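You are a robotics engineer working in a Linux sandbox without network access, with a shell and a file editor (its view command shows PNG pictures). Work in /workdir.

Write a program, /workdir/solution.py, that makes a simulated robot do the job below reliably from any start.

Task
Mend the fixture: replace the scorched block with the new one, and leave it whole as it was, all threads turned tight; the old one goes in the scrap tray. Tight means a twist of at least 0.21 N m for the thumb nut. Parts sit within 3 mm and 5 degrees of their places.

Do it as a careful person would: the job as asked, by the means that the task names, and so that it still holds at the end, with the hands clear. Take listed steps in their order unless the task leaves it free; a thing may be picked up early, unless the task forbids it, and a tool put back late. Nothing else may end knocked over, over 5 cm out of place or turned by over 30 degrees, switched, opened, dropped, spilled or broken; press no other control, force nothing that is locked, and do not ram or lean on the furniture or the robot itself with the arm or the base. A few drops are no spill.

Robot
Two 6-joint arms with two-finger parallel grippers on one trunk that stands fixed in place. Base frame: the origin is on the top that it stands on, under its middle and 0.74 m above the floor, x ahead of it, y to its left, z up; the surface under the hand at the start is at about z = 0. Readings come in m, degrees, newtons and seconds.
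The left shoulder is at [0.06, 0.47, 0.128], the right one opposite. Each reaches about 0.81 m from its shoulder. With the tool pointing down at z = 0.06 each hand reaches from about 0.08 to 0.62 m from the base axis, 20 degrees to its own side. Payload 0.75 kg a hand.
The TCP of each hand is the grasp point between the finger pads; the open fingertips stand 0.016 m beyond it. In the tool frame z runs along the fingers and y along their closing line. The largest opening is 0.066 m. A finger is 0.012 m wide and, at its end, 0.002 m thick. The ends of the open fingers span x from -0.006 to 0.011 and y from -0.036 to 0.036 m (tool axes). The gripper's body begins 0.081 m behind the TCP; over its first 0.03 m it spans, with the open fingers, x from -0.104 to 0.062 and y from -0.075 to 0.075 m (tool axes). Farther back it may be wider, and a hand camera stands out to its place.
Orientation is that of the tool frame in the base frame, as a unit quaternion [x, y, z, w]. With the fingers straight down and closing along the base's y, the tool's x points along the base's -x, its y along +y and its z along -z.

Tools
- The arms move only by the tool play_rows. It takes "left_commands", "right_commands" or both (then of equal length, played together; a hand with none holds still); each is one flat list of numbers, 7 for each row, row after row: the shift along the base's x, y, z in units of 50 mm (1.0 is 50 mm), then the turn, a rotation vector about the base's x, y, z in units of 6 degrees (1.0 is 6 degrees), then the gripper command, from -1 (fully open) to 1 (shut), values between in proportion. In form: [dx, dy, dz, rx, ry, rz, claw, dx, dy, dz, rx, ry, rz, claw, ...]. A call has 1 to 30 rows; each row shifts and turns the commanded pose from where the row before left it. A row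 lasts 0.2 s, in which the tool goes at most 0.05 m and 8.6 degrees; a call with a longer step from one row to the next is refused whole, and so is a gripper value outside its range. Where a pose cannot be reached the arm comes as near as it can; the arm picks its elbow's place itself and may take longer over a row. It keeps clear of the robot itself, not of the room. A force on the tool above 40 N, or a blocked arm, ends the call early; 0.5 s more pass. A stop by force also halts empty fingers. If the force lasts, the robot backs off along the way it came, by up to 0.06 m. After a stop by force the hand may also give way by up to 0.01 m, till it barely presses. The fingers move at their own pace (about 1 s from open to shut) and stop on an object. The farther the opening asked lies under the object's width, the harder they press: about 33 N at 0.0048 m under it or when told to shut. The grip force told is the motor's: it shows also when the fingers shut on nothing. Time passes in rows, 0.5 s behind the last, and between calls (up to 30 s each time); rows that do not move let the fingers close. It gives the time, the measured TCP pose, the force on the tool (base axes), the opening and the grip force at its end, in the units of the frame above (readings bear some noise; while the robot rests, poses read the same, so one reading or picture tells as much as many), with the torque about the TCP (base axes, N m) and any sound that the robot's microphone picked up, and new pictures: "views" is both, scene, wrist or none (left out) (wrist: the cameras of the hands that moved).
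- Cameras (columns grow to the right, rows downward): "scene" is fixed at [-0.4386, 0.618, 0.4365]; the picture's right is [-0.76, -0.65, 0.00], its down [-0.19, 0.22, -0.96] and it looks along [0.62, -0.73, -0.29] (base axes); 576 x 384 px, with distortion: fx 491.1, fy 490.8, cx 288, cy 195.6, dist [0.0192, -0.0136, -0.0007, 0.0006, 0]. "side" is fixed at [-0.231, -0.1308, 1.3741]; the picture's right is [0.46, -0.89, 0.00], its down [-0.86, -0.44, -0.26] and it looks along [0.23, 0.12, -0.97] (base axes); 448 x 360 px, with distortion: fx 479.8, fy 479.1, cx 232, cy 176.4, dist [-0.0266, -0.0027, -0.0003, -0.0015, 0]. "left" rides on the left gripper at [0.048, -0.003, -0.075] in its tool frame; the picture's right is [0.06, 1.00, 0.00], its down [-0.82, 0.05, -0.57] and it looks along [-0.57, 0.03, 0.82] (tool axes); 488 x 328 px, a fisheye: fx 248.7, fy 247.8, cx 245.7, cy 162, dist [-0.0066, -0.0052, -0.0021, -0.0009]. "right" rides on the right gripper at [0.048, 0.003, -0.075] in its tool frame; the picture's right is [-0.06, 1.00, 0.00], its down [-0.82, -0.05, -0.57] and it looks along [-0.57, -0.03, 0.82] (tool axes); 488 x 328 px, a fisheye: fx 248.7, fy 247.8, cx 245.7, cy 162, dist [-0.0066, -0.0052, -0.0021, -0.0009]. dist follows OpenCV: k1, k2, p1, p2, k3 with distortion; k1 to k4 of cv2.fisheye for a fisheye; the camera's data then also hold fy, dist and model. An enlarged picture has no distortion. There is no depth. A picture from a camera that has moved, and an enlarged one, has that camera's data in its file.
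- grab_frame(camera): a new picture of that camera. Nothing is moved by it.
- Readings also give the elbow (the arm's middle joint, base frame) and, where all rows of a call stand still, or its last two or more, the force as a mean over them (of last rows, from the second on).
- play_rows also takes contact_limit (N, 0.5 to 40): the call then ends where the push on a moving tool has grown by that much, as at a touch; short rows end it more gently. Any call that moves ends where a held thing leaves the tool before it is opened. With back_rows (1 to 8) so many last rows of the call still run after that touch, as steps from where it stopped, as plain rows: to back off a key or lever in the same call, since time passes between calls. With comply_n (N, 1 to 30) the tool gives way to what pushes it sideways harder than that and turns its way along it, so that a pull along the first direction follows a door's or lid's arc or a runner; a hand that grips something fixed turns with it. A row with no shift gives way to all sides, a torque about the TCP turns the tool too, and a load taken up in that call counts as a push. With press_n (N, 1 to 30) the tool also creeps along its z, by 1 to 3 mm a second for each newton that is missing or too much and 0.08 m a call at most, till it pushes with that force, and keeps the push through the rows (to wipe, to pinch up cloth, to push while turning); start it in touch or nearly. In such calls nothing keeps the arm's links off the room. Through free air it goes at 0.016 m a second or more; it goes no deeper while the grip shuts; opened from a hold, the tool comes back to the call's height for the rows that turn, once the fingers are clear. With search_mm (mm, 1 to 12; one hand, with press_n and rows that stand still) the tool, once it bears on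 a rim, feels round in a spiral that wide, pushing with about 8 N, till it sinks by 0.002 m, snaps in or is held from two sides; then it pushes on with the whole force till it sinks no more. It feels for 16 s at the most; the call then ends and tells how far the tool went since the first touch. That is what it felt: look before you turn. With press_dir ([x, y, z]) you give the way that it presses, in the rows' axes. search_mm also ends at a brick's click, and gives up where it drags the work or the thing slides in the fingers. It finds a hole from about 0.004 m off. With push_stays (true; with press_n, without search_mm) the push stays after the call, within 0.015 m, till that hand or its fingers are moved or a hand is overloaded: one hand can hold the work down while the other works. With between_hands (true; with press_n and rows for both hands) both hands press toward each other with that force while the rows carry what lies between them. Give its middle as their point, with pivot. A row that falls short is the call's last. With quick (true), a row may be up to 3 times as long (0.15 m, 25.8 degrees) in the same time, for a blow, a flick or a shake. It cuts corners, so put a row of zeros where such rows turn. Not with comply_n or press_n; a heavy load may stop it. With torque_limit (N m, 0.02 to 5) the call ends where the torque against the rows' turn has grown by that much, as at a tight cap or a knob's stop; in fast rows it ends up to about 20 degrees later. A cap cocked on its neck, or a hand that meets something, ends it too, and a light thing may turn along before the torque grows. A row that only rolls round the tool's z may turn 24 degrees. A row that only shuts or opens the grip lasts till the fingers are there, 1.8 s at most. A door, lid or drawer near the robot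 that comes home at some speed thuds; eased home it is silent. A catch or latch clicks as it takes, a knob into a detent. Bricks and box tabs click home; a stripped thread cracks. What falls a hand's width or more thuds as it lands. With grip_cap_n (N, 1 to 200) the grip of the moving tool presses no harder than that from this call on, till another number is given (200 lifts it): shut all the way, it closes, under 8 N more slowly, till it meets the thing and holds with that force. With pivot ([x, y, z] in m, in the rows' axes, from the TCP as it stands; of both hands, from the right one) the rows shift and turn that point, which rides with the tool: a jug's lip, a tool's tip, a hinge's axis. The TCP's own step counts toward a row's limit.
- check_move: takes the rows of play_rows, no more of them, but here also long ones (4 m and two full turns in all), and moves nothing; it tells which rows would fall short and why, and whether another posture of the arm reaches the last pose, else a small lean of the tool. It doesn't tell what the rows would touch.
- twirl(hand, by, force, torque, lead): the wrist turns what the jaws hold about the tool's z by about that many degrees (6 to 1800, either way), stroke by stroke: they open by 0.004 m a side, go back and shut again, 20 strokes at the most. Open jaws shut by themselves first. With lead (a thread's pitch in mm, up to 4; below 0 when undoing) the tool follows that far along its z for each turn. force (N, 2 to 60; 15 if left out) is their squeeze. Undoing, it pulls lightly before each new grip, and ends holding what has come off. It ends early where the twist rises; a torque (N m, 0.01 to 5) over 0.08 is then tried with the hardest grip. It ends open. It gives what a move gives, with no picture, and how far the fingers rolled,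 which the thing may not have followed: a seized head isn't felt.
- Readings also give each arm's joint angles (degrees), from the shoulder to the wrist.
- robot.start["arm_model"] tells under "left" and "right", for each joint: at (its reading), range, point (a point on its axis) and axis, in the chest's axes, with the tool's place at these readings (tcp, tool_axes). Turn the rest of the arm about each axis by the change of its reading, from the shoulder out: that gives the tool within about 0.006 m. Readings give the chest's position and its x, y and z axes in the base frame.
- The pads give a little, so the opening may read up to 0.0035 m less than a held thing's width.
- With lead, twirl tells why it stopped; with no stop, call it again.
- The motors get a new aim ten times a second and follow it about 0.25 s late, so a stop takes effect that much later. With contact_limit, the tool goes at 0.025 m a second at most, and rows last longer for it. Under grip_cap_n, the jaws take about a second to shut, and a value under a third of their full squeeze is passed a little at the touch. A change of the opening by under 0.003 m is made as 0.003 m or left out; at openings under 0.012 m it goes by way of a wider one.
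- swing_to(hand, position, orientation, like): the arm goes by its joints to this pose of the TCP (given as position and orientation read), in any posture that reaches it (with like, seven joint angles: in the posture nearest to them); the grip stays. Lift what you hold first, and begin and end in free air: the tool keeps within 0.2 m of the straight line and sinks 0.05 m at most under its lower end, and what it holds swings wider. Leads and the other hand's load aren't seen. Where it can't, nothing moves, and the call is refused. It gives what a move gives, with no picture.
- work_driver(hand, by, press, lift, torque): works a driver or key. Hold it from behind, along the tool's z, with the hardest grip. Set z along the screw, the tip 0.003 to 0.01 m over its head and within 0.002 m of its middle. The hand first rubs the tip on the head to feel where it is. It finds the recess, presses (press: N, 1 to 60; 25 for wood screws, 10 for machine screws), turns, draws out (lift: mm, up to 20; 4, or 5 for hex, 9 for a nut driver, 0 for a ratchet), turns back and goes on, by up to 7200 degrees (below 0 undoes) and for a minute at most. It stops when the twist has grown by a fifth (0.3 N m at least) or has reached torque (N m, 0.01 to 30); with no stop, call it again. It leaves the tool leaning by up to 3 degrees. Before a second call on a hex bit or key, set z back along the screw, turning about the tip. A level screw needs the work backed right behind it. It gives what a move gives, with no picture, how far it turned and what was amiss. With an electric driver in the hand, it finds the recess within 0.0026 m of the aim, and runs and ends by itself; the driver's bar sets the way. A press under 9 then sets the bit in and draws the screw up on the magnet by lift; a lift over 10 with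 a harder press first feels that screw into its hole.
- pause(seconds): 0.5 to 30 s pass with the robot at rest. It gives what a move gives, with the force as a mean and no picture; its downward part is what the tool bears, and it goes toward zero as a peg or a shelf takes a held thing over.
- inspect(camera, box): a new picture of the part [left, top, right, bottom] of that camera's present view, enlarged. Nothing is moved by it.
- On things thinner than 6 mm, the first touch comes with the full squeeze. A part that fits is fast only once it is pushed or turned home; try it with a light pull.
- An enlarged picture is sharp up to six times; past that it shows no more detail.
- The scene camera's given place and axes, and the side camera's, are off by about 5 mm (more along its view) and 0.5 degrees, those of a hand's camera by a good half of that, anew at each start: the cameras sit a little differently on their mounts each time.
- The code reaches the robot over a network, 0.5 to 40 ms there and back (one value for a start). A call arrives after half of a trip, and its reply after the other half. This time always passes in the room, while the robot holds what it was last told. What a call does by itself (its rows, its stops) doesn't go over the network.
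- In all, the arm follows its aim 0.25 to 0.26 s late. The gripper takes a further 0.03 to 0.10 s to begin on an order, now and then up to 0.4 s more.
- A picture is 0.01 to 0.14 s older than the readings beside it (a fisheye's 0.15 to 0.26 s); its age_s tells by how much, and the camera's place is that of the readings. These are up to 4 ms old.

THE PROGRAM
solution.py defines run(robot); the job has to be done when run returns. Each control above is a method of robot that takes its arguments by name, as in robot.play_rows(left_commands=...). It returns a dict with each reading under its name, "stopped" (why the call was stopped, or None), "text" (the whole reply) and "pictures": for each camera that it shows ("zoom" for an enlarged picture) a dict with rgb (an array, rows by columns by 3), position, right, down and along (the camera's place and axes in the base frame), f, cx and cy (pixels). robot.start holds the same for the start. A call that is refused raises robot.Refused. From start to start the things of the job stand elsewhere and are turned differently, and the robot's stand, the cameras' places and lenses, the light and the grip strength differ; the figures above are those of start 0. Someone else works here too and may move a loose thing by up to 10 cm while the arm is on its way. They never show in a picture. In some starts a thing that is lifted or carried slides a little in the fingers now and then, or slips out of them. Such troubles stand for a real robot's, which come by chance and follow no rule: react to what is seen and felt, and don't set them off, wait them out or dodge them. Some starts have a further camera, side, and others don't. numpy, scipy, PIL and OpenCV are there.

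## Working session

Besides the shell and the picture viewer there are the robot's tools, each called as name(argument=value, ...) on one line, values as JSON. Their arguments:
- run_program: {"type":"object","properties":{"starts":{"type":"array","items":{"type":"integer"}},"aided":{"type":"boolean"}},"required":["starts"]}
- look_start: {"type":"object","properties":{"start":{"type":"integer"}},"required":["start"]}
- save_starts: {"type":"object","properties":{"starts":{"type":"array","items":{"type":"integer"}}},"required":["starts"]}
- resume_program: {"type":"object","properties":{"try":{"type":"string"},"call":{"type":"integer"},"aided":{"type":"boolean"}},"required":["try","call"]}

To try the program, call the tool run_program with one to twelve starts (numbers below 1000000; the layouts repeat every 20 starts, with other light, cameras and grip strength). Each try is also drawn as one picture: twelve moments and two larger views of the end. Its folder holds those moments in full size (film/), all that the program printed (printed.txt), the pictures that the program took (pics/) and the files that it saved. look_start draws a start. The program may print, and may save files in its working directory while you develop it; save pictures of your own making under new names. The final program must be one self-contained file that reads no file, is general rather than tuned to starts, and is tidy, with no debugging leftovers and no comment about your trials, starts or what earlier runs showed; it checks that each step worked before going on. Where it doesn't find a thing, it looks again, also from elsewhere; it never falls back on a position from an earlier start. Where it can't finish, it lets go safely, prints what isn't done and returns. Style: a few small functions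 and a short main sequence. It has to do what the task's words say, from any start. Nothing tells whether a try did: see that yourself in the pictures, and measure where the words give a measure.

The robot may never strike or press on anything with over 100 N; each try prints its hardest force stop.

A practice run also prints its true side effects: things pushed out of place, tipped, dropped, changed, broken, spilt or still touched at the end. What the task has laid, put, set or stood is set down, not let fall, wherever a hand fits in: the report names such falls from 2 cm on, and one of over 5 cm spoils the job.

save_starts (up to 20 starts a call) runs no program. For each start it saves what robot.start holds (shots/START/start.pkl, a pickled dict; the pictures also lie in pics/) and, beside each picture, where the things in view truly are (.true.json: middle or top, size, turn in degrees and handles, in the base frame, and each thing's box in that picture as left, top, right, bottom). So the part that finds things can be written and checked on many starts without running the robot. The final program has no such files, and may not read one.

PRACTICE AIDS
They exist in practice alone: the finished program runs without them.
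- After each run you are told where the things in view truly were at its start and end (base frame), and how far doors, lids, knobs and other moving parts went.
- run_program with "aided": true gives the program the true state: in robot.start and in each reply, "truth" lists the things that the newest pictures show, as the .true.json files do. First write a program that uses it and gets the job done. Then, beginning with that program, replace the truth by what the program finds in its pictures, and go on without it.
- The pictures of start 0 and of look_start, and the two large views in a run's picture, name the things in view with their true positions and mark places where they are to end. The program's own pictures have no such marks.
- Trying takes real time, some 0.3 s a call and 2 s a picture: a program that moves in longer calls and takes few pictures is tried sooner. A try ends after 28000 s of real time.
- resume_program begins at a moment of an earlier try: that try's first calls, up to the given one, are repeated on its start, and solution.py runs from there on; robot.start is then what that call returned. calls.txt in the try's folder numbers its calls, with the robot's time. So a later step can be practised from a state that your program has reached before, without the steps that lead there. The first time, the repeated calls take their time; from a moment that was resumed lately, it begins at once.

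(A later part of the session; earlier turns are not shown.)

```bash
cd /workdir; cat p/c_vis.py
```

```text
# ---------------------------------------------------------------- seeing

class View:
    """A picture without distortion, and the pose T of the camera that took it."""

    def __init__(self, picture, T, gain):
        self.image = (picture["rgb"] * gain).astype("f4")
        self.f, self.centre, self.T = picture["f"], np.array([picture["cx"], picture["cy"]]) - .5, T

    def project(self, points):
        p = (points - self.T[:3, 3]) @ self.T[:3, :3]
        return self.centre + self.f * p[..., :2] / np.maximum(p[..., 2:], MM)

    def rays(self, uv):
        return unit(np.c_[(uv - self.centre) / self.f, np.ones(len(uv))]) @ self.T[:3, :3].T

    def shows(self, uv):
        return ((uv > 3) & (uv < np.array(self.image.shape[1::-1]) - 4)).all(-1)


def sample(image, uv, border=cv2.BORDER_REPLICATE):
    return cv2.remap(image, uv.astype("f4"), None, cv2.INTER_LINEAR, borderMode=border)


def cast(scene, eye, rays):
    """How far each ray goes into the model, and the colour that it meets."""
    depth, colour = np.full(len(rays), 9.), np.tile(np.array(TABLE, float), (len(rays), 1))
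    for solids, T in scene:
        origin, ways = carry(inv(T), eye), rays @ T[:3, :3]
        for solid in solids:
            middle, normals = solid.middle - origin, solid.planes[:, :3]
            k = np.flatnonzero((ways @ middle) ** 2 > middle @ middle - solid.radius ** 2)
            slope = ways[k] @ normals.T + 1e-12
            t = -(normals @ origin + solid.planes[:, 3]) / slope
            enter, leave = np.where(slope < 0, t, -9), np.where(slope > 0, t, 9).min(1)
            face, near = enter.argmax(1), enter.max(1)
            hit = (near > 0) & (near < leave) & (near < depth[k])
            depth[k[hit]] = near[hit]
            colour[k[hit]] = np.outer(.72 + .28 * normals[face[hit]] @ T[2, :3], solid.colour)
    return depth, colour


def outline(view, movers, others):
    """Points on the visible edges of the movers; for each, the way across the edge in the
    picture, the change of colour expected along that way, and whose edge it is."""
    marks = [np.concatenate([s.marks for s in solids]) @ T[:3, :3].T + np.outer([1, 0, 0, 0], T[:3, 3])
             for solids, T in movers]
    owner = np.repeat(np.arange(len(marks)), [len(m) for m in marks])
    X, step, n1, n2 = np.concatenate(marks).transpose(1, 0, 2)
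    eye, uv = view.T[:3, 3], view.project(X)
    front1, front2 = ((eye - X) * n1).sum(1) > 0, ((eye - X) * n2).sum(1) > 0
    along = view.project(X + step) - uv
    edge = ((front1 != front2) | front1 & ((n1 * n2).sum(1) < .6)) & view.shows(uv)
    k = np.flatnonzero(np.diff(np.cumsum(edge * norm(along, axis=1)) // 3, prepend=0))
    across = unit(along[k])[:, ::-1] * [1, -1]
    beside = np.vstack([uv[k] + d * across for d in (0, .1, -.1, 1.5, -1.5)])
    depth, colour = cast(movers + others, eye, view.rays(beside))
    c = colour.reshape(5, -1, 3)
    jump = c[1] - c[2]
    alone = norm(c[3] - c[1], axis=1) + norm(c[4] - c[2], axis=1) + 1 < .4 * norm(jump, axis=1)
    good = alone & (depth[:len(k)] > norm(X[k] - eye, axis=1) - .3 * MM)
    return X[k][good], across[good], jump[good], owner[k][good]


def edginess(change, jump):
    """How much a change of colour looks like the expected one. Shadows and shine may reverse the
    brightness, so the right hue counts alone, and so does any change between similar greys."""
    grey = jump.mean(-1, keepdims=True)
    hue = jump - grey
    doubt = 1 - np.abs(grey[..., 0]) / 90 - norm(hue, axis=-1) / 20
    otherwise = np.where(doubt > 0, doubt * norm(change, axis=-1), (change * unit(hue)).sum(-1))
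    return np.maximum((change * unit(grey + 3 * hue)).sum(-1), otherwise)


def find_edges(view, uv, across, jump, reach):
    """How many pixels from each point its edge really lies, and how much to trust that."""
    s = np.arange(-reach - 1, reach + 1.1, .5)
    lines = uv[:, None] + s[:, None] * across[:, None]
    profile = sum(sample(view.image, lines + k * across[:, None, ::-1] * [1, -1]) for k in (-1, 0, 1)) / 3
    g = edginess(profile[:, 3:] - profile[:, :-3], jump[:, None])
    s, before, here, after = s[1:-4] + .75, g[:, :-2], g[:, 1:-1], g[:, 2:]
    peak = (here > before) & (here >= after)
    k = (peak * np.minimum(here, 50) * np.exp(-.7 * (s / reach) ** 2)).argmax(1)
    a, b, c, found = (v[np.arange(len(k)), k] for v in (before, here, after, peak))
    found &= b > np.maximum(6, .08 * norm(jump, axis=1))
    return s[k] + .25 * np.clip((a - c) / (a - 2 * b + c - 1e-6), -1, 1), found * np.minimum(b / 30, 1)


def flow(view, points, pivot):
    """How the points move in the picture under each of the six small motions about the pivot."""
    moved = [view.project(carry(nudge(d * 1e-5, pivot), points)) for d in np.eye(6)]
    return (np.stack(moved, -1) - view.project(points)[..., None]) / 1e-5


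def rough_fit(view, edges, pivot, sigma):
    """Search by ever narrower random draws for the motion that lays the edges on the picture."""
    rng = np.random.default_rng(0)
    some = rng.permutation(len(edges[0]))[:250]
    X, across, jump, _ = (v[some] for v in edges)
    uv, J, d, cov = view.project(X), flow(view, X, pivot), np.zeros(6), np.diag(1.5 * sigma ** 2)
    for _ in range(9):
        blur = np.sqrt(np.einsum("nik,kl,nil->", J, cov, J) / max(len(X), 1))
        if blur < 1.5:
            break
        w = np.clip(blur / 4, 1.5, 6)
        draws = np.vstack([d, rng.multivariate_normal(d, cov, 600)])
        image, at = cv2.GaussianBlur(view.image, (0, 0), w / 2), uv + (J @ draws.T).transpose(2, 0, 1)
        change = sample(image, at + w * across) - sample(image, at - w * across)
        match = edginess(change, jump) / np.sqrt((change ** 2 + .16 * jump ** 2).sum(-1) + 400)
        best = draws[np.argsort(.004 * ((draws / sigma) ** 2).sum(1) - match.mean(1))[:20]]
        d, cov = best[:3].mean(0), .8 * np.cov(best.T) + .15 * cov
    return d


def fit(view, movers, others, pivot, sigma):
    """The motion that brings the movers to where the picture shows them, and the share of their
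    edges that then match. All but the first may also shift a little by themselves."""
    sigmas = np.concatenate([sigma] + [spread(.3, .15, 0, .2)] * (len(movers) - 1))
    d = np.zeros((len(movers), 6))
    d[0] = rough_fit(view, outline(view, movers, others), pivot, sigma)
    for reach in (5, 3, 2):
        moved = [(solids, nudge(d[0], pivot) @ nudge(d[i] * (i > 0), T[:3, 3]) @ T)
                 for i, (solids, T) in enumerate(movers)]
        X, across, jump, owner = outline(view, moved, others)
        if len(X) < 12:
            return np.eye(4), 0.
        pivots = [pivot + d[0, :3]] + [T[:3, 3] for _, T in moved[1:]]
        A = np.hstack([np.einsum("ni,nik,n->nk", across, flow(view, X, p), (owner == i) | (i == 0))
                       for i, p in enumerate(pivots)])
        offset, trust = find_edges(view, view.project(X), across, jump, reach)
        step = np.zeros(d.size)
        for tolerance in np.geomspace(reach, reach / 4, 5):
            W = A.T * trust / (1 + ((offset - A @ step) / tolerance) ** 2) ** 2
            step = solve(W @ A + np.diag(sigmas ** -2), W @ offset - d.ravel() / sigmas ** 2)
        d += step.reshape(-1, 6)
    view.__dict__.setdefault('last', []).append((view.project(X) + across * (A @ step)[:, None], offset - A @ step, trust))  #D
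    return nudge(d[0], pivot), np.mean((trust > 0) & (np.abs(offset - A @ step) < 1))


def tint(rgb):
    """Colours as brightness and hue, measured from the table's."""
    return np.log((rgb + 15) / np.add(TABLE, 15)) @ np.array([[.33, 2, 0], [.33, -2, -2], [.33, 0, 2]])


def likeness(view, tints, scene, aims, shifts):
    """How alike the picture and the model look round the aims, for each shift of the model."""
    eye = view.T[:3, 3]
    rays = unit(aims - eye)
    depth, colour = cast(scene, eye, rays)
    points = eye + rays * np.minimum(depth, np.abs(eye[2] / rays[:, 2]))[:, None]
    seen = sample(tints, view.project(points + shifts[:, None]), cv2.BORDER_CONSTANT)
    seen, wanted = (v - v.mean(-2, keepdims=True) for v in (seen, np.nan_to_num(tint(colour))))
    return 2 * (seen * wanted).sum((1, 2)) / ((seen ** 2).sum((1, 2)) + (wanted ** 2).sum() + 1e-6)


def misfit(difference):
    return np.log1p(((difference / [.15, .15, .15]) ** 2).sum(-1))


def novelty(view, scene):
    """The tints of the picture, and what is left of them when the scene is taken away."""
    n, near = len(view.image), np.ones((3, 3))
    rays = view.rays(grid(np.arange(2, n, 4), np.arange(2, n, 4))[:, :2])
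    model = tint(cast(scene, view.T[:3, 3], rays)[1])
    model[cast(view.fingers, view.T[:3, 3], rays)[0] < 1] = np.nan
    low, high = (s * cv2.resize(cv2.dilate(np.nan_to_num(s * model, nan=9).reshape(n // 4, -1, 3), near), (n, n))
                 for s in SIDES)
    tints = tint(cv2.GaussianBlur(view.image, (0, 0), 1))
    bare = ((np.abs(low) + np.abs(high)).sum(2) < .01) & (misfit(tints) < 2)
    tints -= cv2.blur(tints * bare[..., None], (120, 120)) / (cv2.blur(1. * bare, (120, 120))[..., None] + .02)
    return tints, tints - np.clip(tints, low, high)


def likely_spots(view, scene, part):
    """Up to three spots that have the part's colour and size, where the scene has not; with their scores."""
    tints, rest = novelty(view, scene)
    unlike = np.min([misfit(tints - tint(k * part.solids[0].colour)) for k in (.9, 1.1)], 0)
    evidence = np.clip(misfit(rest) - unlike, 0, 1) / (1 + unlike ** 2 / (1 + misfit(tint(part.solids[0].colour)) ** 2) * 4)
    xs, ys = np.arange(-.18, .6, 2 * MM), np.arange(-.55, .55, 2 * MM)
    places = (grid(xs, ys) + part.middle).reshape(len(ys), -1, 3)
    plan = sample(evidence.astype("f4"), view.project(places), cv2.BORDER_CONSTANT)
    steps = np.arange(-50, 51) * 2 * MM
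    score = np.zeros_like(plan)
    for a in range(0, 180, 15):
        out = (np.abs(grid(steps, steps) @ yaw(a)) - part.size)[:, :2].max(1).reshape(101, -1)
        inner, border = out < 0, np.abs(out - .012) < .004
        score = np.maximum(score, cv2.filter2D(plan, -1, inner / inner.sum() - border / border.sum()))
    score *= norm((places - view.T[:3, 3])[..., :2], axis=2) < .4
    spots = []
    for _ in range(3):
        k = np.unravel_index(score.argmax(), score.shape)
        way = places[k] - view.T[:3, 3]
        depth = min(cast(scene, view.T[:3, 3], unit(way)[None])[0][0] - part.middle[2], norm(way))
        spots.append((score[k], view.T[:3, 3] + unit(way) * depth))
        score *= norm(places - places[k], axis=2) > 1.5 * part.size[1]
    return spots


def likely_places(view, shape, size, turns, scene):
    """Up to three poses on the table at which the picture looks most like the shape."""
    tints = novelty(view, scene)[1].astype("f4")
    aims = np.random.default_rng(0).uniform([-1, -1, 0], 1, (250, 3)) * (1.2 * size + [.006, .006, 0])
    steps = np.linspace(-.04, .04, int(.24 / min(size[0], .03)), endpoint=False)
    shifts, found = grid(steps, steps), []
    for cell in grid(np.arange(-.14, .6, .08), np.arange(-.48, .49, .08)):
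        if view.shows(view.project(cell + shifts)).any() and norm((cell - view.T[:3, 3])[:2]) < .5:
            for R in turns:
                T = pose(cell, R)
                score = likeness(view, tints, [(s, T @ S) for s, S in shape], carry(T, aims), shifts)
                found.append((score.max(), pose(cell + shifts[score.argmax()], R)))
    places = []
    view.scores = []  #D
    for score, T in sorted(found, key=lambda item: -item[0]):
        if score > .2 and all(norm((T - P)[:3, 3]) > size[1] for P in places):
            if len(places) < 3: note('   cand', mm(T[:3, 3]), round(heading(T)), '%.2f' % score); view.scores.append(score)  #D
            places.append(T)
    return places[:3]


class Patch:
    """What a view shows round a place, and how far the known scene is from explaining it."""

    def __init__(self, view, scene, middle, radius):
        steps = np.linspace(-radius, radius, 48)
        uv = view.project(middle + grid(steps, steps) @ view.T[:3, :3].T)
        uv = uv[view.shows(uv)]
        self.eye, self.rays = view.T[:3, 3], view.rays(uv)
        self.depth, colour = cast(scene, self.eye, self.rays)
        self.tints = tint(cv2.GaussianBlur(view.image, (0, 0), .7)[tuple(uv.round().astype(int).T[::-1])])
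        self.tints -= np.nanmedian(np.vstack([self.tints - tint(colour), [0, 0, 0]]), 0)
        self.unexplained = misfit(self.tints - tint(colour))

    def gains(self, solids, T):
        """By how much these solids explain better each spot that they cover."""
        depth, colour = cast([(solids, T)], self.eye, self.rays)
        k = depth < self.depth
        return np.nan_to_num(self.unexplained[k] - misfit(self.tints[k] - tint(colour[k])))


def explain(patches, part, middle, lie, rounds):
    """Search at random for the pose of the part that best explains the patches, beginning
    round that middle, in that lie and at any heading. Gives the pose and its gain."""
    def tried(T):
        return sum(patch.gains(part.solids, T).sum() for patch in patches), T
    rng = np.random.default_rng(0)
    gain, T = max((tried(part.posed(rng.normal(middle, .005), yaw(a) @ lie)) for a in range(0, 360, 6)), key=first)
    for scale in np.geomspace(1, .15, rounds):
        step = rng.normal(0, spread(9, 9, 12, 15)) * scale * (rng.random(6) < .5)
        gain, T = max((gain, T), tried(nudge(step, carry(T, part.middle)) @ T), key=first)
    return gain, T


def identify(views, scene, part, middle):
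    """The pose of a part that lies anyhow near that middle, and how well its edges match there."""
    patches = [Patch(view, view.fingers + scene, middle, part.size[1] + .025) for view in views]
    found = []
    for lie in part.lies:
        gain, T = explain(patches, part, middle, lie, 250)
        matches = []
        for view in views:
            D, match = fit(view, [(part.solids, T)], view.fingers + scene, carry(T, part.middle), spread(1.5, 1.5, 3, 3))
            T = D @ T
            matches.append(match)
        afloat = min(part.foot(T), clearance([(part.solids, T)], scene))
        found.append((gain * np.mean(matches) / (1 + (afloat / .015) ** 2), T, np.mean(matches), gain, afloat))
    return sorted(found, key=first)[::-1]
```

```bash
cd /workdir; cat p/d_arm.py
```

```text
# ---------------------------------------------------------------- moving

DOWN = np.diag([-1., 1, -1])
JOINTS = [0, 1, 3, 4, 5, 6]
ROW = np.repeat([.05, np.radians(6)], 3)
SHARP = spread(.4, .5, .15, .15)  # how well one look at the fixture places the hand
DRIFT = np.diag(np.r_[[1e-4] * 3, [7e-4] * 3, [1.5e-4] * 3] ** 2)
CLEAR = .158  # what is carried passes over everything with its foot at this height


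class Arm:
    """One arm. The errors of its six joint readings and of its shoulder's place are learnt from
    the camera by a Kalman filter. Its commands make up for the sag and friction of its joints."""

    def __init__(self, robot, name):
        self.robot, self.name, self.side = robot, name, 1 if name == "left" else -1
        model, chest = robot.start["arm_model"][name], robot.start["chest position"]
        self.q0 = np.radians(model["at"])[JOINTS]
        self.points = np.array(model["point"])[JOINTS] + chest
        self.axes = unit(np.array(model["axis"])[JOINTS])
        tool_axes = Rotation.from_matrix(np.transpose(model["tool_axes"])).as_matrix()
        self.T0 = pose(np.add(model["tcp"], chest), tool_axes)
        self.errors, self.cov = np.zeros(9), np.diag(np.r_[[.02] * 3, [.04] * 3, .008, .008, .003] ** 2)
        self.claw = -1.
        self.read(robot.start)
        self.restart()

    def restart(self):
        """At the start and after a stop, the robot's command is the one that holds the arm as it is."""
        self.bias = np.zeros(6)
        self.command = self.aim(self.q, np.array([0, .25, .25, 0, 0, 0]))

    def forward(self, q):
        """The tool's pose at these joint angles, and its Jacobian."""
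        T, points, axes = np.eye(4), [], []
        for point, axis, angle in zip(self.points, self.axes, q - self.q0):
            points.append(carry(T, point))
            axes.append(T[:3, :3] @ axis)
            T = T @ nudge(np.r_[0, 0, 0, axis * angle], point)
        T = T @ self.T0
        return T, np.c_[np.cross(axes, T[:3, 3] - np.array(points)), axes].T

    def inverse(self, goal, q):
        for _ in range(40):
            T, J = self.forward(q)
            step = solve(J.T @ J + 1e-5 * np.eye(6), J.T @ gap(T, goal))
            q = q + step / max(1, norm(step) / .3)
            q[2] = max(q[2], .1)
            if norm(step) < 1e-5:
                break
        return q

    def read(self, reply):
        place, quaternion, angles, self.width, force, torque = (
            reply[f"{self.name}_{key}"] for key in
            ("position", "orientation", "joint angles", "gripper_width", "force", "torque"))
        reading = pose(place, Rotation.from_quat(quaternion).as_matrix())
        self.q = self.inverse(reading, np.radians(angles)[JOINTS])
        self.load, self.twist = force[2], torque[2]
        self.o = reply  #D

    @property
    def T(self):
        """Where the tool truly is, as far as is known."""
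        return pose(self.errors[6:]) @ self.forward(self.q + self.errors[:6])[0]

    def joints(self, goal, near):
        """The joint readings at which the tool is truly at the goal."""
        return self.inverse(pose(-self.errors[6:]) @ goal, near + self.errors[:6]) - self.errors[:6]

    def doubt(self):
        """How the errors bear on the tool's pose, and the covariance that this gives it."""
        H = np.c_[self.forward(self.q + self.errors[:6])[1], np.eye(6, 3)]
        return H, H @ self.cov @ H.T

    def learn(self, seen, sigma):
        """Take in that the tool has been seen at this pose."""
        H, cov = self.doubt()
        gain = self.cov @ H.T @ inv(cov + np.diag(sigma ** 2))
        self.errors = self.errors + gain @ gap(self.T, seen)
        self.cov = self.cov - gain @ H @ self.cov + DRIFT

    def aim(self, q, effort=0):
        """The command that brings the joints to q; effort, from -1 to 1, is against friction."""
        reach = norm((self.forward(q)[0][:3, 3] - self.points[0])[:2])
        sag = np.radians([0, 2.9 * reach - .3, .43, 0, 0, 0])
        friction = np.radians([.15, 1.85 * reach, .38, .12, .2, .17])
        return self.forward(q + self.bias - sag + effort * friction)[0]

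    def play(self, commands, rolling=False):
        """Play one row for each commanded pose. Gives the reason if the robot stopped early."""
        rows = []
        for T in commands:
            row, self.command = gap(self.command, T) / ROW, T
            n = int(max(norm(row[:3]), norm(row[3:]) / 1.4 * (not rolling))) + 1
            rows += [*(row / n).tolist(), self.claw] * n
        for first in range(0, len(rows), 7 * 30):
            reply = self.robot.play_rows(**{self.name + "_commands": rows[first:first + 7 * 30]})
            self.read(reply)
            if reply["stopped"]:
                note('STOPPED', reply['stopped'], '|', extra(reply))  #D
                self.restart()
                return reply["stopped"]

    def glide(self, goal, step=.03, learn=.2):
        """Go straight to the goal. Gives by how much the tool has missed it."""
        start, q, effort, commands = self.T, self.q, 0, []
        way = gap(start, goal)
        n = int(max(norm(way[:3]) / step, np.degrees(norm(way[3:])) / 6)) + 1
        for i in range(1, n + 1):
            last, q = q, self.joints(nudge(way * i / n, start[:3, 3]) @ start, q)
            effort = np.clip(effort + np.degrees(q - last) / .2, -1, 1)
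            commands.append(self.aim(q, effort))
        stopped = self.play(commands + commands[-1:])
        self.robot.log.append(('glide', dict(hand=self.name, goal=q, q=self.q, effort=effort, bias=self.bias.copy(), learn=learn, way=way), None))  #D
        note('   glide', mm(way[:3]), 'miss', mm((self.T - goal)[:3, 3]), 'z %.1f' % (self.T[2, 3] * 1e3), 'F', self.o[self.name + '_force'])  #D
        if stopped:
            raise Mishap(f"the {self.name} arm was stopped ({stopped})")
        self.bias += learn * np.clip(q - self.q, -.01, .01)
        return (self.T - goal)[:3, 3]

    def settle(self, goal, within=MM):
        for _ in range(5):
            if norm(self.glide(goal, .01) * [1, 1, .7]) < within:
                break

    def travel(self, goal):
        """Rise to the goal's height, then cross over to it."""
        if self.T[2, 3] < goal[2, 3] - .01:
            self.glide(at_height(self.T, min(goal[2, 3], CLEAR + .03)), .02)
        self.glide(goal)

    def lower(self, goal, beyond):
        """Feel the way down until something bears the hand, at most so far beyond the goal.
        Gives how far above the goal that is."""
        for z in np.arange(self.T[2, 3] - 3 * MM, goal[2, 3] - beyond, -2.5 * MM):
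            self.glide(at_height(goal, z), learn=0)
            if self.load > 7:
                break
        return self.T[2, 3] - goal[2, 3]

    def pull(self, way):
        """Lift gently by that much. If something holds the hand back, return. Tells whether it came free."""
        start = self.T
        for z in np.linspace(0, way, 4)[1:]:
            self.glide(raised(start, z), learn=0)
            if self.load < -9:
                self.glide(start, learn=0)
                return False
        return True

    def rest(self):
        self.read(self.robot.pause(seconds=.5))
        return self.twist

    def grip(self, opening):
        self.claw = float(np.clip(1 - opening / .033, -1, 1))
        self.play([self.command])

    def roll(self, to, rise=0.):
        """Turn the wrist to that angle, counted anticlockwise as seen from above."""
        q = self.joints(raised(self.T, rise), self.q)
        start = self.aim(q, np.clip(np.degrees(q - self.q) / .2, -1, 1))
        by = to - self.side * np.degrees(self.q[5])
        angles = np.linspace(0, -by, int(abs(by) / 23) + 2)
        return self.play([start @ pose(axes=yaw(a)) for a in angles], rolling=True)


class Hand(Arm):
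    """An arm with its camera, and the part that it holds."""

    def __init__(self, robot, name, parts):
        super().__init__(robot, name)
        s = self.side
        self.parts, self.held, self.grasp, self.gain = parts, None, None, 1
        self.facing = yaw(-90 * s) @ DOWN
        self.lookouts = [pose([x, s * y, z], yaw(-s * a) @ DOWN) for x, y, z, a in (
            (.17, .35, .3, 90), (.14, .25, .27, 70), (.23, .17, .26, 80), (.2, .05, .28, 90),
            (.38, .26, .3, 80), (-.05, .22, .27, 100))]
        along = unit(np.array([-.5738, .0347 * s, .8183]))
        down = unit(np.cross(along, [.0604 * s, .9982, 0]))
        self.mount = pose([.0475, -.0031 * s, -.0753], np.c_[np.cross(down, along), down, along])

    def fingers(self):
        return [(FINGERS[s], self.T @ pose([0, s * self.width / 2, 0])) for s in SIDES]

    def view(self, window=(84, 0, 408, 200)):
        """A picture taken at rest: the camera lags behind the readings."""
        self.rest()
        picture = self.robot.inspect(camera=self.name, box=list(window))["pictures"]["zoom"]
        if self.held:
            self.held.T = self.T @ self.grasp
        return View(picture, self.T @ self.mount, self.gain)

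    def calibrate(self):
        """Learn the camera's colour cast from the table, and its place from the fingers."""
        self.glide(self.lookouts[0])
        view = self.view((94, 30, 394, 320))
        upper = view.image[:250].reshape(-1, 3)
        greyish = (upper[:, 0] < 1.35 * upper[:, 1]) & (upper[:, 1] > .6 * upper[:, 1].mean())
        self.gain = 168 / np.median(upper[greyish], 0)
        view.image *= self.gain
        D, match = fit(view, self.fingers(), [], view.T[:3, 3], spread(3, 3, .25, .25))
        note('calibrate', self.name, self.gain, '%.2f' % match, mm((inv(self.T) @ inv(D) @ view.T - self.mount)[:3, 3])); show(self, view)  #D
        if match > .5:
            self.mount = inv(self.T) @ inv(D) @ view.T

    def measure(self, view, part, sigma):
        """The part's pose as the picture shows it, and how well it matches there."""
        others = self.fingers() + bodies(p for p in self.parts if p is not part)
        sigma = np.r_[sigma[:5], 1e-6] if part.round else sigma
        D, match = fit(view, bodies([part]), others, carry(part.T, part.size * [0, 0, 1]), sigma)
        note(' measure', part.name, '%.2f' % match, 'moved', mm(gap(part.T, D @ part.T)[:3]), np.degrees(gap(part.T, D @ part.T)[3:]).round(1), 'at', mm((D @ part.T)[:3, 3])); show(self, view)  #D
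        return D @ part.T, match

    def look(self):
        """Take the hand's bearings from the fixture. Gives the view, placed by the fixture."""
        for _ in range(4):
            view = self.check_grasp() if self.held else self.view()
            others = self.fingers() + bodies(p for p in self.parts if not p.mounted)
            D, match = fit(view, bodies(p for p in self.parts if p.mounted), others, self.T[:3, 3],
                           SHARP + 2 * np.sqrt(np.diag(self.doubt()[1])))
            note(' look', self.name, '%.2f' % match, mm(gap(self.T, inv(D) @ self.T)[:3]), np.degrees(gap(self.T, inv(D) @ self.T)[3:]).round(1)); show(self, view, D)  #D
            if match > .55:
                view.T = inv(D) @ view.T
                self.learn(inv(D) @ self.T, SHARP)
                return view
            self.cov = 2 * self.cov + 12 * DRIFT
        raise Mishap("the fixture does not look as it should")

    def check_grasp(self):
        """See how the held part lies in the fingers. Gives the view."""
        view, part = self.view(), self.held
        for wider in (1, 3):
            T, match = self.measure(view, part, spread(2, 2, 3, 2) * wider)
            if match > .5 and self.feels(part):
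                part.T, self.grasp = T, inv(self.T) @ T
                note('   grasp', mm(self.grasp[:3, 3]), np.degrees(self.grasp[:2, 2]).round(1), self.width)  #D
                return view
        raise Mishap(f"the {part.name} is not in the fingers as it should be")

    def feels(self, part):
        return self.claw == 1 and -7 * MM < self.width - part.width < 2.5 * MM

    def gripping(self, part, T):
        """The tool's pose for gripping the part when that lies at T."""
        beyond = 0 if part.seat is None else norm((part.seat[:3, 3] - self.points[0])[:2]) - .555
        return T @ pose([0, self.side * np.clip(beyond, 0, .02), part.hold], self.facing)

    def bringing(self, T):
        """The tool's pose that brings the held part to T."""
        return T @ inv(self.grasp)

    def let_go(self):
        if self.held:
            self.held.T = self.T @ self.grasp
        self.play([self.aim(self.q)])
        self.grip(self.width + .016)
        self.held = None
```

```bash
cd /workdir; cat p/e_job.py
```

```text
# ---------------------------------------------------------------- finding things

def spot(hand, part, shape):
    """Search the hand's present view for the shape. Gives its pose as seen, or None."""
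    view = hand.view()
    screens = hand.fingers() + bodies(p for p in hand.parts if p is not part)
    turns = [yaw(a) for a in ([0] if part.round else range(-90, 90, 15))]
    for T in likely_places(view, shape, part.size, turns, screens):
        D, match = fit(view, [(s, T @ S) for s, S in shape], screens, T[:3, 3],
                       spread(8, 8, 2.5, 0 if part.round else 6))
        note(' spot', part.name, '%.2f' % match, mm((D @ T)[:3, 3]), round(heading(D @ T))); show(hand, view)  #D
        if match > .5:
            return D @ T


def seek(hand, part, shape=None):
    """Search for a thing from each of the hand's lookouts in turn."""
    for lookout in hand.lookouts:
        hand.travel(lookout)
        T = spot(hand, part, shape or [(part.solids, np.eye(4))])
        if T is not None:
            return T
    raise Mishap(f"the {part.name} is not to be found")


def find_fixture(hands):
    """The fixture's pose, from where both hands see themselves to be next to it."""
    shape = [(SHAPES[name], pose([0, y * MM, z * MM])) for name, y, z in [("fixture", 0, 0)] + STACK]
    seen = [inv(seek(hand, Part("fixture"), shape)) @ hand.T for hand in hands]
    a, b = (seen[0] - seen[1])[:3, 3], (hands[0].T - hands[1].T)[:3, 3]
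    R = turn([0, 0, np.arctan2(b[1], b[0]) - np.arctan2(a[1], a[0])])
    T = flat(pose(np.mean([hand.T[:3, 3] - R @ S[:3, 3] for hand, S in zip(hands, seen)], 0), R))
    for hand, S in zip(hands, seen):
        hand.learn(T @ S, spread(4, 4, .7, .7))
        note('fixture', mm(T[:3, 3]), heading(T), np.degrees(hand.errors[:6]))  #D
    return T


def sight(hand, part, doubt):
    """Look at a loose part where it is expected. Tells whether it is there."""
    T, match = hand.measure(hand.view(), part, spread(3, 2, .7, 2) * doubt)
    part.T = raised(flat(T), T[2, 3]) if match > .6 and abs(T[2, 3]) < .011 else None
    return part.T is not None


def free_place(hand, part):
    """A place on the hand's side of the table with room for the part, the fingers and the hand."""
    ring = np.array([yaw(a)[0] for a in range(0, 360, 10)])
    taken = np.vstack([carry(p.T, p.points) for p in hand.parts if p.T is not None and p is not part]
                      + [.05 * ring, .03 * ring + [-.01, 0, .1], .11 * ring + hand.points[0] * [1, 1, 0]])
    middle = hand.parts[0].T[:3, 3]
    places = grid(np.arange(-.07, middle[0] + .04, .01), hand.side * np.arange(.08, .32, .01))
    high = taken[:, 2:] > .08
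    room = np.where(high, [.06, .07], [part.width / 2 + .025, part.size[1] + .005])
    apart = np.abs((taken + high * [0, .02 * hand.side, 0] - places[:, None])[..., :2]) - room
    merit = np.minimum(apart.max(2).min(1), .035) - .03 * norm(places - middle, axis=1)
    note('free_place', mm(places[merit.argmax()]), merit.max())  #D
    return pose(places[merit.argmax()])


# ---------------------------------------------------------------- handling parts

def gate(hand, part):
    """Where a part comes to and leaves the fixture: over its seat, or a block beside the posts."""
    aside = np.array([-.05, .014 * hand.side, 0]) * ("block" in part.name)
    return at_height(part.seat @ pose(aside), CLEAR)


def reach_mounted(hand, part):
    hand.travel(hand.gripping(part, gate(hand, part)))
    hand.look()
    goal = hand.gripping(part, part.T)
    hand.glide(raised(goal, .022), .02)
    hand.look()
    hand.settle(goal)


def best_end(hand, part):
    """A block may be gripped from either end: keep the hand's tail off the posts and the leaflet."""
    def cost(T):
        tail = carry(hand.gripping(part, T), np.array([-.07, 0, 0]))
        post = min(norm((carry(hand.parts[0].T, np.array([0, s * POST * MM, 0])) - tail)[:2]) for s in SIDES)
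        wrist = 60 - 90 + hand.side * heading(T)
        return abs(heading(T)) / 1000 + tail[0] - 5 * min(post, .08) + (abs(wrist) > 150)
    return min((part.T, part.T @ pose(axes=yaw(180))), key=cost)


def reach_lying(hand, part):
    if part.T is None:
        part.T = flat(seek(hand, part))
    if "block" in part.name:
        part.T = best_end(hand, part)
    hand.travel(hand.gripping(part, at_height(part.T, CLEAR)))
    for height, doubt in ((.08, 3), (.025, 1)):
        hand.glide(hand.gripping(part, raised(part.T, height)), .02)
        if not sight(hand, part, doubt):
            raise Mishap(f"the {part.name} is not where it was")
    hand.settle(hand.gripping(part, part.T), 1.2 * MM)


def regrip(hand, nut, wrist):
    """Open the fingers, wind the wrist to that angle, centre it on the nut and shut them again."""
    hand.grip(nut.width + .013)
    hand.roll(wrist)
    hand.settle(pose(raised(nut.T, nut.hold)[:3, 3], yaw(heading(hand.T) + 180) @ DOWN), 1.5 * MM)
    hand.grip(0)
    if not hand.feels(nut):
        raise Mishap("the fingers have missed the nut")


def unscrew(hand, nut):
    """Turn the nut back, stroke by stroke, until a light pull lifts it."""
    for _ in range(14):
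        regrip(hand, nut, -SWEEP)
        hand.roll(SWEEP, LEAD)
        out = (nut.T - nut.seat)[2, 3] + LEAD
        nut.T = raised(nut.seat, min(out, THREAD))
        note('stroke', mm(out), hand.width, hand.twist, mm(hand.T[:3, 3] - nut.seat[:3, 3]))  #D
        if out > THREAD and hand.pull(.012):
            return
    raise Mishap("a nut does not come off")


def pick(hand, part):
    """Take a part from the fixture or from the table and lift it clear."""
    mounted = part.mounted
    hand.claw = float(max(-1, 1 - (part.width + (.008 if mounted else .022)) / .033))
    (reach_mounted if mounted else reach_lying)(hand, part)
    if mounted and part.name == "nut":
        unscrew(hand, part)
    hand.grip(0)
    if not hand.feels(part):
        raise Mishap(f"the fingers have missed the {part.name}")
    hand.held, hand.grasp, part.mounted = part, inv(hand.gripping(part, np.eye(4))), False
    if mounted and "block" in part.name:
        hand.glide(raised(hand.T, .018), .008)
        hand.glide(hand.bringing(gate(hand, part)), .015)
    else:
        hand.glide(at_height(hand.T, CLEAR + part.hold), .008 if mounted else .02)
    if mounted and part.name == "nut":
        hand.roll(-20 * hand.side)
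    hand.check_grasp()
    checkpoint('picked', hand, part)  #D


def set_down(hand, part, place):
    """Stand the held part at a place, feeling for the surface."""
    hand.travel(hand.bringing(at_height(place, CLEAR)))
    hand.glide(hand.bringing(raised(place, .03)), .02)
    hand.check_grasp()
    hand.glide(hand.bringing(raised(place, .008)), .01)
    if hand.lower(hand.bringing(place), .014) > .008:
        raise Mishap(f"something is in the way of the {part.name}")
    hand.let_go()
    hand.glide(raised(hand.T, .05), .012)
    if not sight(hand, part, 1.5):
        raise Mishap(f"the {part.name} has not stayed where it was put")


def feed(hand, part, rest):
    """Lower the held part over its posts or into its pocket. Where it catches,
    lift it a little and try again, each time a little farther to one side."""
    catch = part.entry
    for k in range(14):
        line = pose(yaw(137.5 * k)[0] * .6 * MM * max(k - 1, 0) ** .5) @ rest
        hand.glide(hand.bringing(at_height(line, catch + 9 * MM)), .015)
        hand.look()
        hand.settle(hand.bringing(at_height(line, catch + 2.5 * MM)), .8 * MM)
        note('  dab', k, mm((line - rest)[:3, 3]), 'from', mm(gap(at_height(line, catch), hand.T @ hand.grasp)[:3]), np.degrees(gap(line, hand.T @ hand.grasp)[3:]).round(1))  #D
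        catch = rest[2, 3] + hand.lower(hand.bringing(line), 6 * MM)
        note('LOWERED', part.name, k, mm(catch - rest[2, 3]), mm(catch - part.entry))  #D
        if catch < rest[2, 3] + 2.5 * MM:
            return
    raise Mishap(f"the {part.name} does not go down to its seat")


def seated(hand, part):
    """Look whether the part is on its seat; a nut may be anywhere along its thread."""
    part.mounted, slack = False, THREAD / 2 * (part.name == "nut")
    part.T = raised(part.seat, slack)
    T, match = hand.measure(hand.look(), part, spread(1, 1 + slack / MM, 1, 1))
    off = gap(part.T, T)
    part.mounted = match > .5 and norm(off[:2]) < 2.6 * MM and abs(off[2]) < 2 * MM + slack and norm(off[3:]) < .07
    note('SEATED', part.name, part.mounted, mm(gap(part.seat, T)[:3]), '%.2f' % match)  #D
    part.T = at_height(part.seat, T[2, 3]) if part.mounted and slack else part.seat if part.mounted else None
    return part.mounted


def mount(hand, part):
    """Put the held part in its place on the fixture, and see that it sits there."""
    hand.travel(hand.bringing(gate(hand, part)))
    hand.look()
    feed(hand, part, raised(part.seat, THREAD * (part.name == "nut")))
    hand.let_go()
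    hand.glide(raised(hand.T, .025), .012)
    if not seated(hand, part):
        raise Mishap(f"the {part.name} is not on its seat")


def tighten(hand, nut):
    """Run the nut down in whole strokes, then in small steps until the wrist feels it tight."""
    checkpoint('tighten', hand, nut)  #D
    for _ in range(12):
        regrip(hand, nut, SWEEP)
        out = (nut.T - nut.seat)[2, 3] - LEAD
        nut.T = raised(nut.seat, max(out, 0))
        for angle in np.linspace(SWEEP, -SWEEP, 2 if out > 2 * MM else 22)[1:]:
            hand.roll(angle, (raised(nut.T, nut.hold) - hand.T)[2, 3])
            note('stroke', mm(out), round(angle), hand.width, hand.twist, mm(hand.T[:3, 3] - nut.seat[:3, 3]), hand.load)  #D
            if hand.twist > TIGHT and hand.rest() > TIGHT:
                note('TIGHT', hand.twist)  #D
                hand.let_go()
                hand.glide(raised(hand.T, .025), .012)
                hand.roll(-20 * hand.side)
                seated(hand, nut)
                return
    raise Mishap("a nut does not get tight")


def take_off(hand, part):
    hand.held or pick(hand, part)
    set_down(hand, part, free_place(hand, part))


def scrap(hand, part):
    hand.held or pick(hand, part)
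    tray = next(p for p in hand.parts if p.name == "tray")
    across = (heading(tray.T) + 180) % 180 - 90
    set_down(hand, part, pose(raised(tray.T, 4 * MM)[:3, 3], yaw(across)))


def put_on(hand, part):
    if not part.mounted:
        hand.held or pick(hand, part)
        mount(hand, part)
    if part.name == "nut":
        tighten(hand, part)


def recover(hand, part):
    """After a mishap, rise clear. If the part is not in the fingers, see whether it is on its seat."""
    if not (hand.held and hand.feels(part)):
        hand.held = None
        hand.grip(max(part.width, hand.width) + .014)
    hand.glide(at_height(hand.T, CLEAR + part.hold), .008)
    if not hand.held:
        hand.travel(hand.gripping(part, gate(hand, part)))
        seated(hand, part)


def perform(step, hands, hand, part):
    """Do one step with one hand while the other keeps out of the way; try again after a mishap."""
    checkpoint(step.__name__, hand, part)  #D
    for other in hands:
        if other is not hand and norm((other.T - other.lookouts[0])[:3, 3]) > .04:
            other.travel(other.lookouts[0])
    for _ in range(3):
        try:
            return step(hand, part)
        except Mishap as trouble:
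            print("Trying again:", trouble)
            note('MISHAP', trouble); checkpoint('mishap', hand, part); snap(hand)  #D
            if 'left the tool' in str(trouble) or 'not in the fingers' in str(trouble): survey(hand, part)  #D
            recover(hand, part)
    raise Mishap(f"too many mishaps with the {part.name}")


# ---------------------------------------------------------------- the job

def mend(hands, parts):
    left, right = hands
    for hand in hands:
        hand.calibrate()
    place = find_fixture(hands)
    old, *stack = [Part(name, place @ pose([0, y * MM, z * MM]), True) for name, y, z in STACK]
    new, tray = Part("new block", old.seat), Part("tray")
    parts += [Part("fixture", place, True), old, *stack, new, tray]
    new.T, tray.T = flat(seek(left, new)), flat(seek(right, tray))

    def nearer(part):
        post = (part.seat - place)[1, 3]
        return left if (post if part.round else place[1, 3] + .015) > 0 else right

    for part in reversed(stack):
        perform(take_off, hands, nearer(part), part)
    perform(scrap, hands, right, old)
    perform(put_on, hands, left, new)
    for part in stack:
        perform(put_on, hands, nearer(part), part)


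def run(robot):
    parts = []
    hands = [Hand(robot, name, parts) for name in ("left", "right")]
    STATE.update(hands=hands)  #D
    try:
        mend(hands, parts)
    except Mishap as trouble:
        print("Not done:", trouble)
        note('FAILED', trouble)  #D
    for hand in hands:
        hand.travel(hand.lookouts[0])
    snap(hands[0])  #D
```

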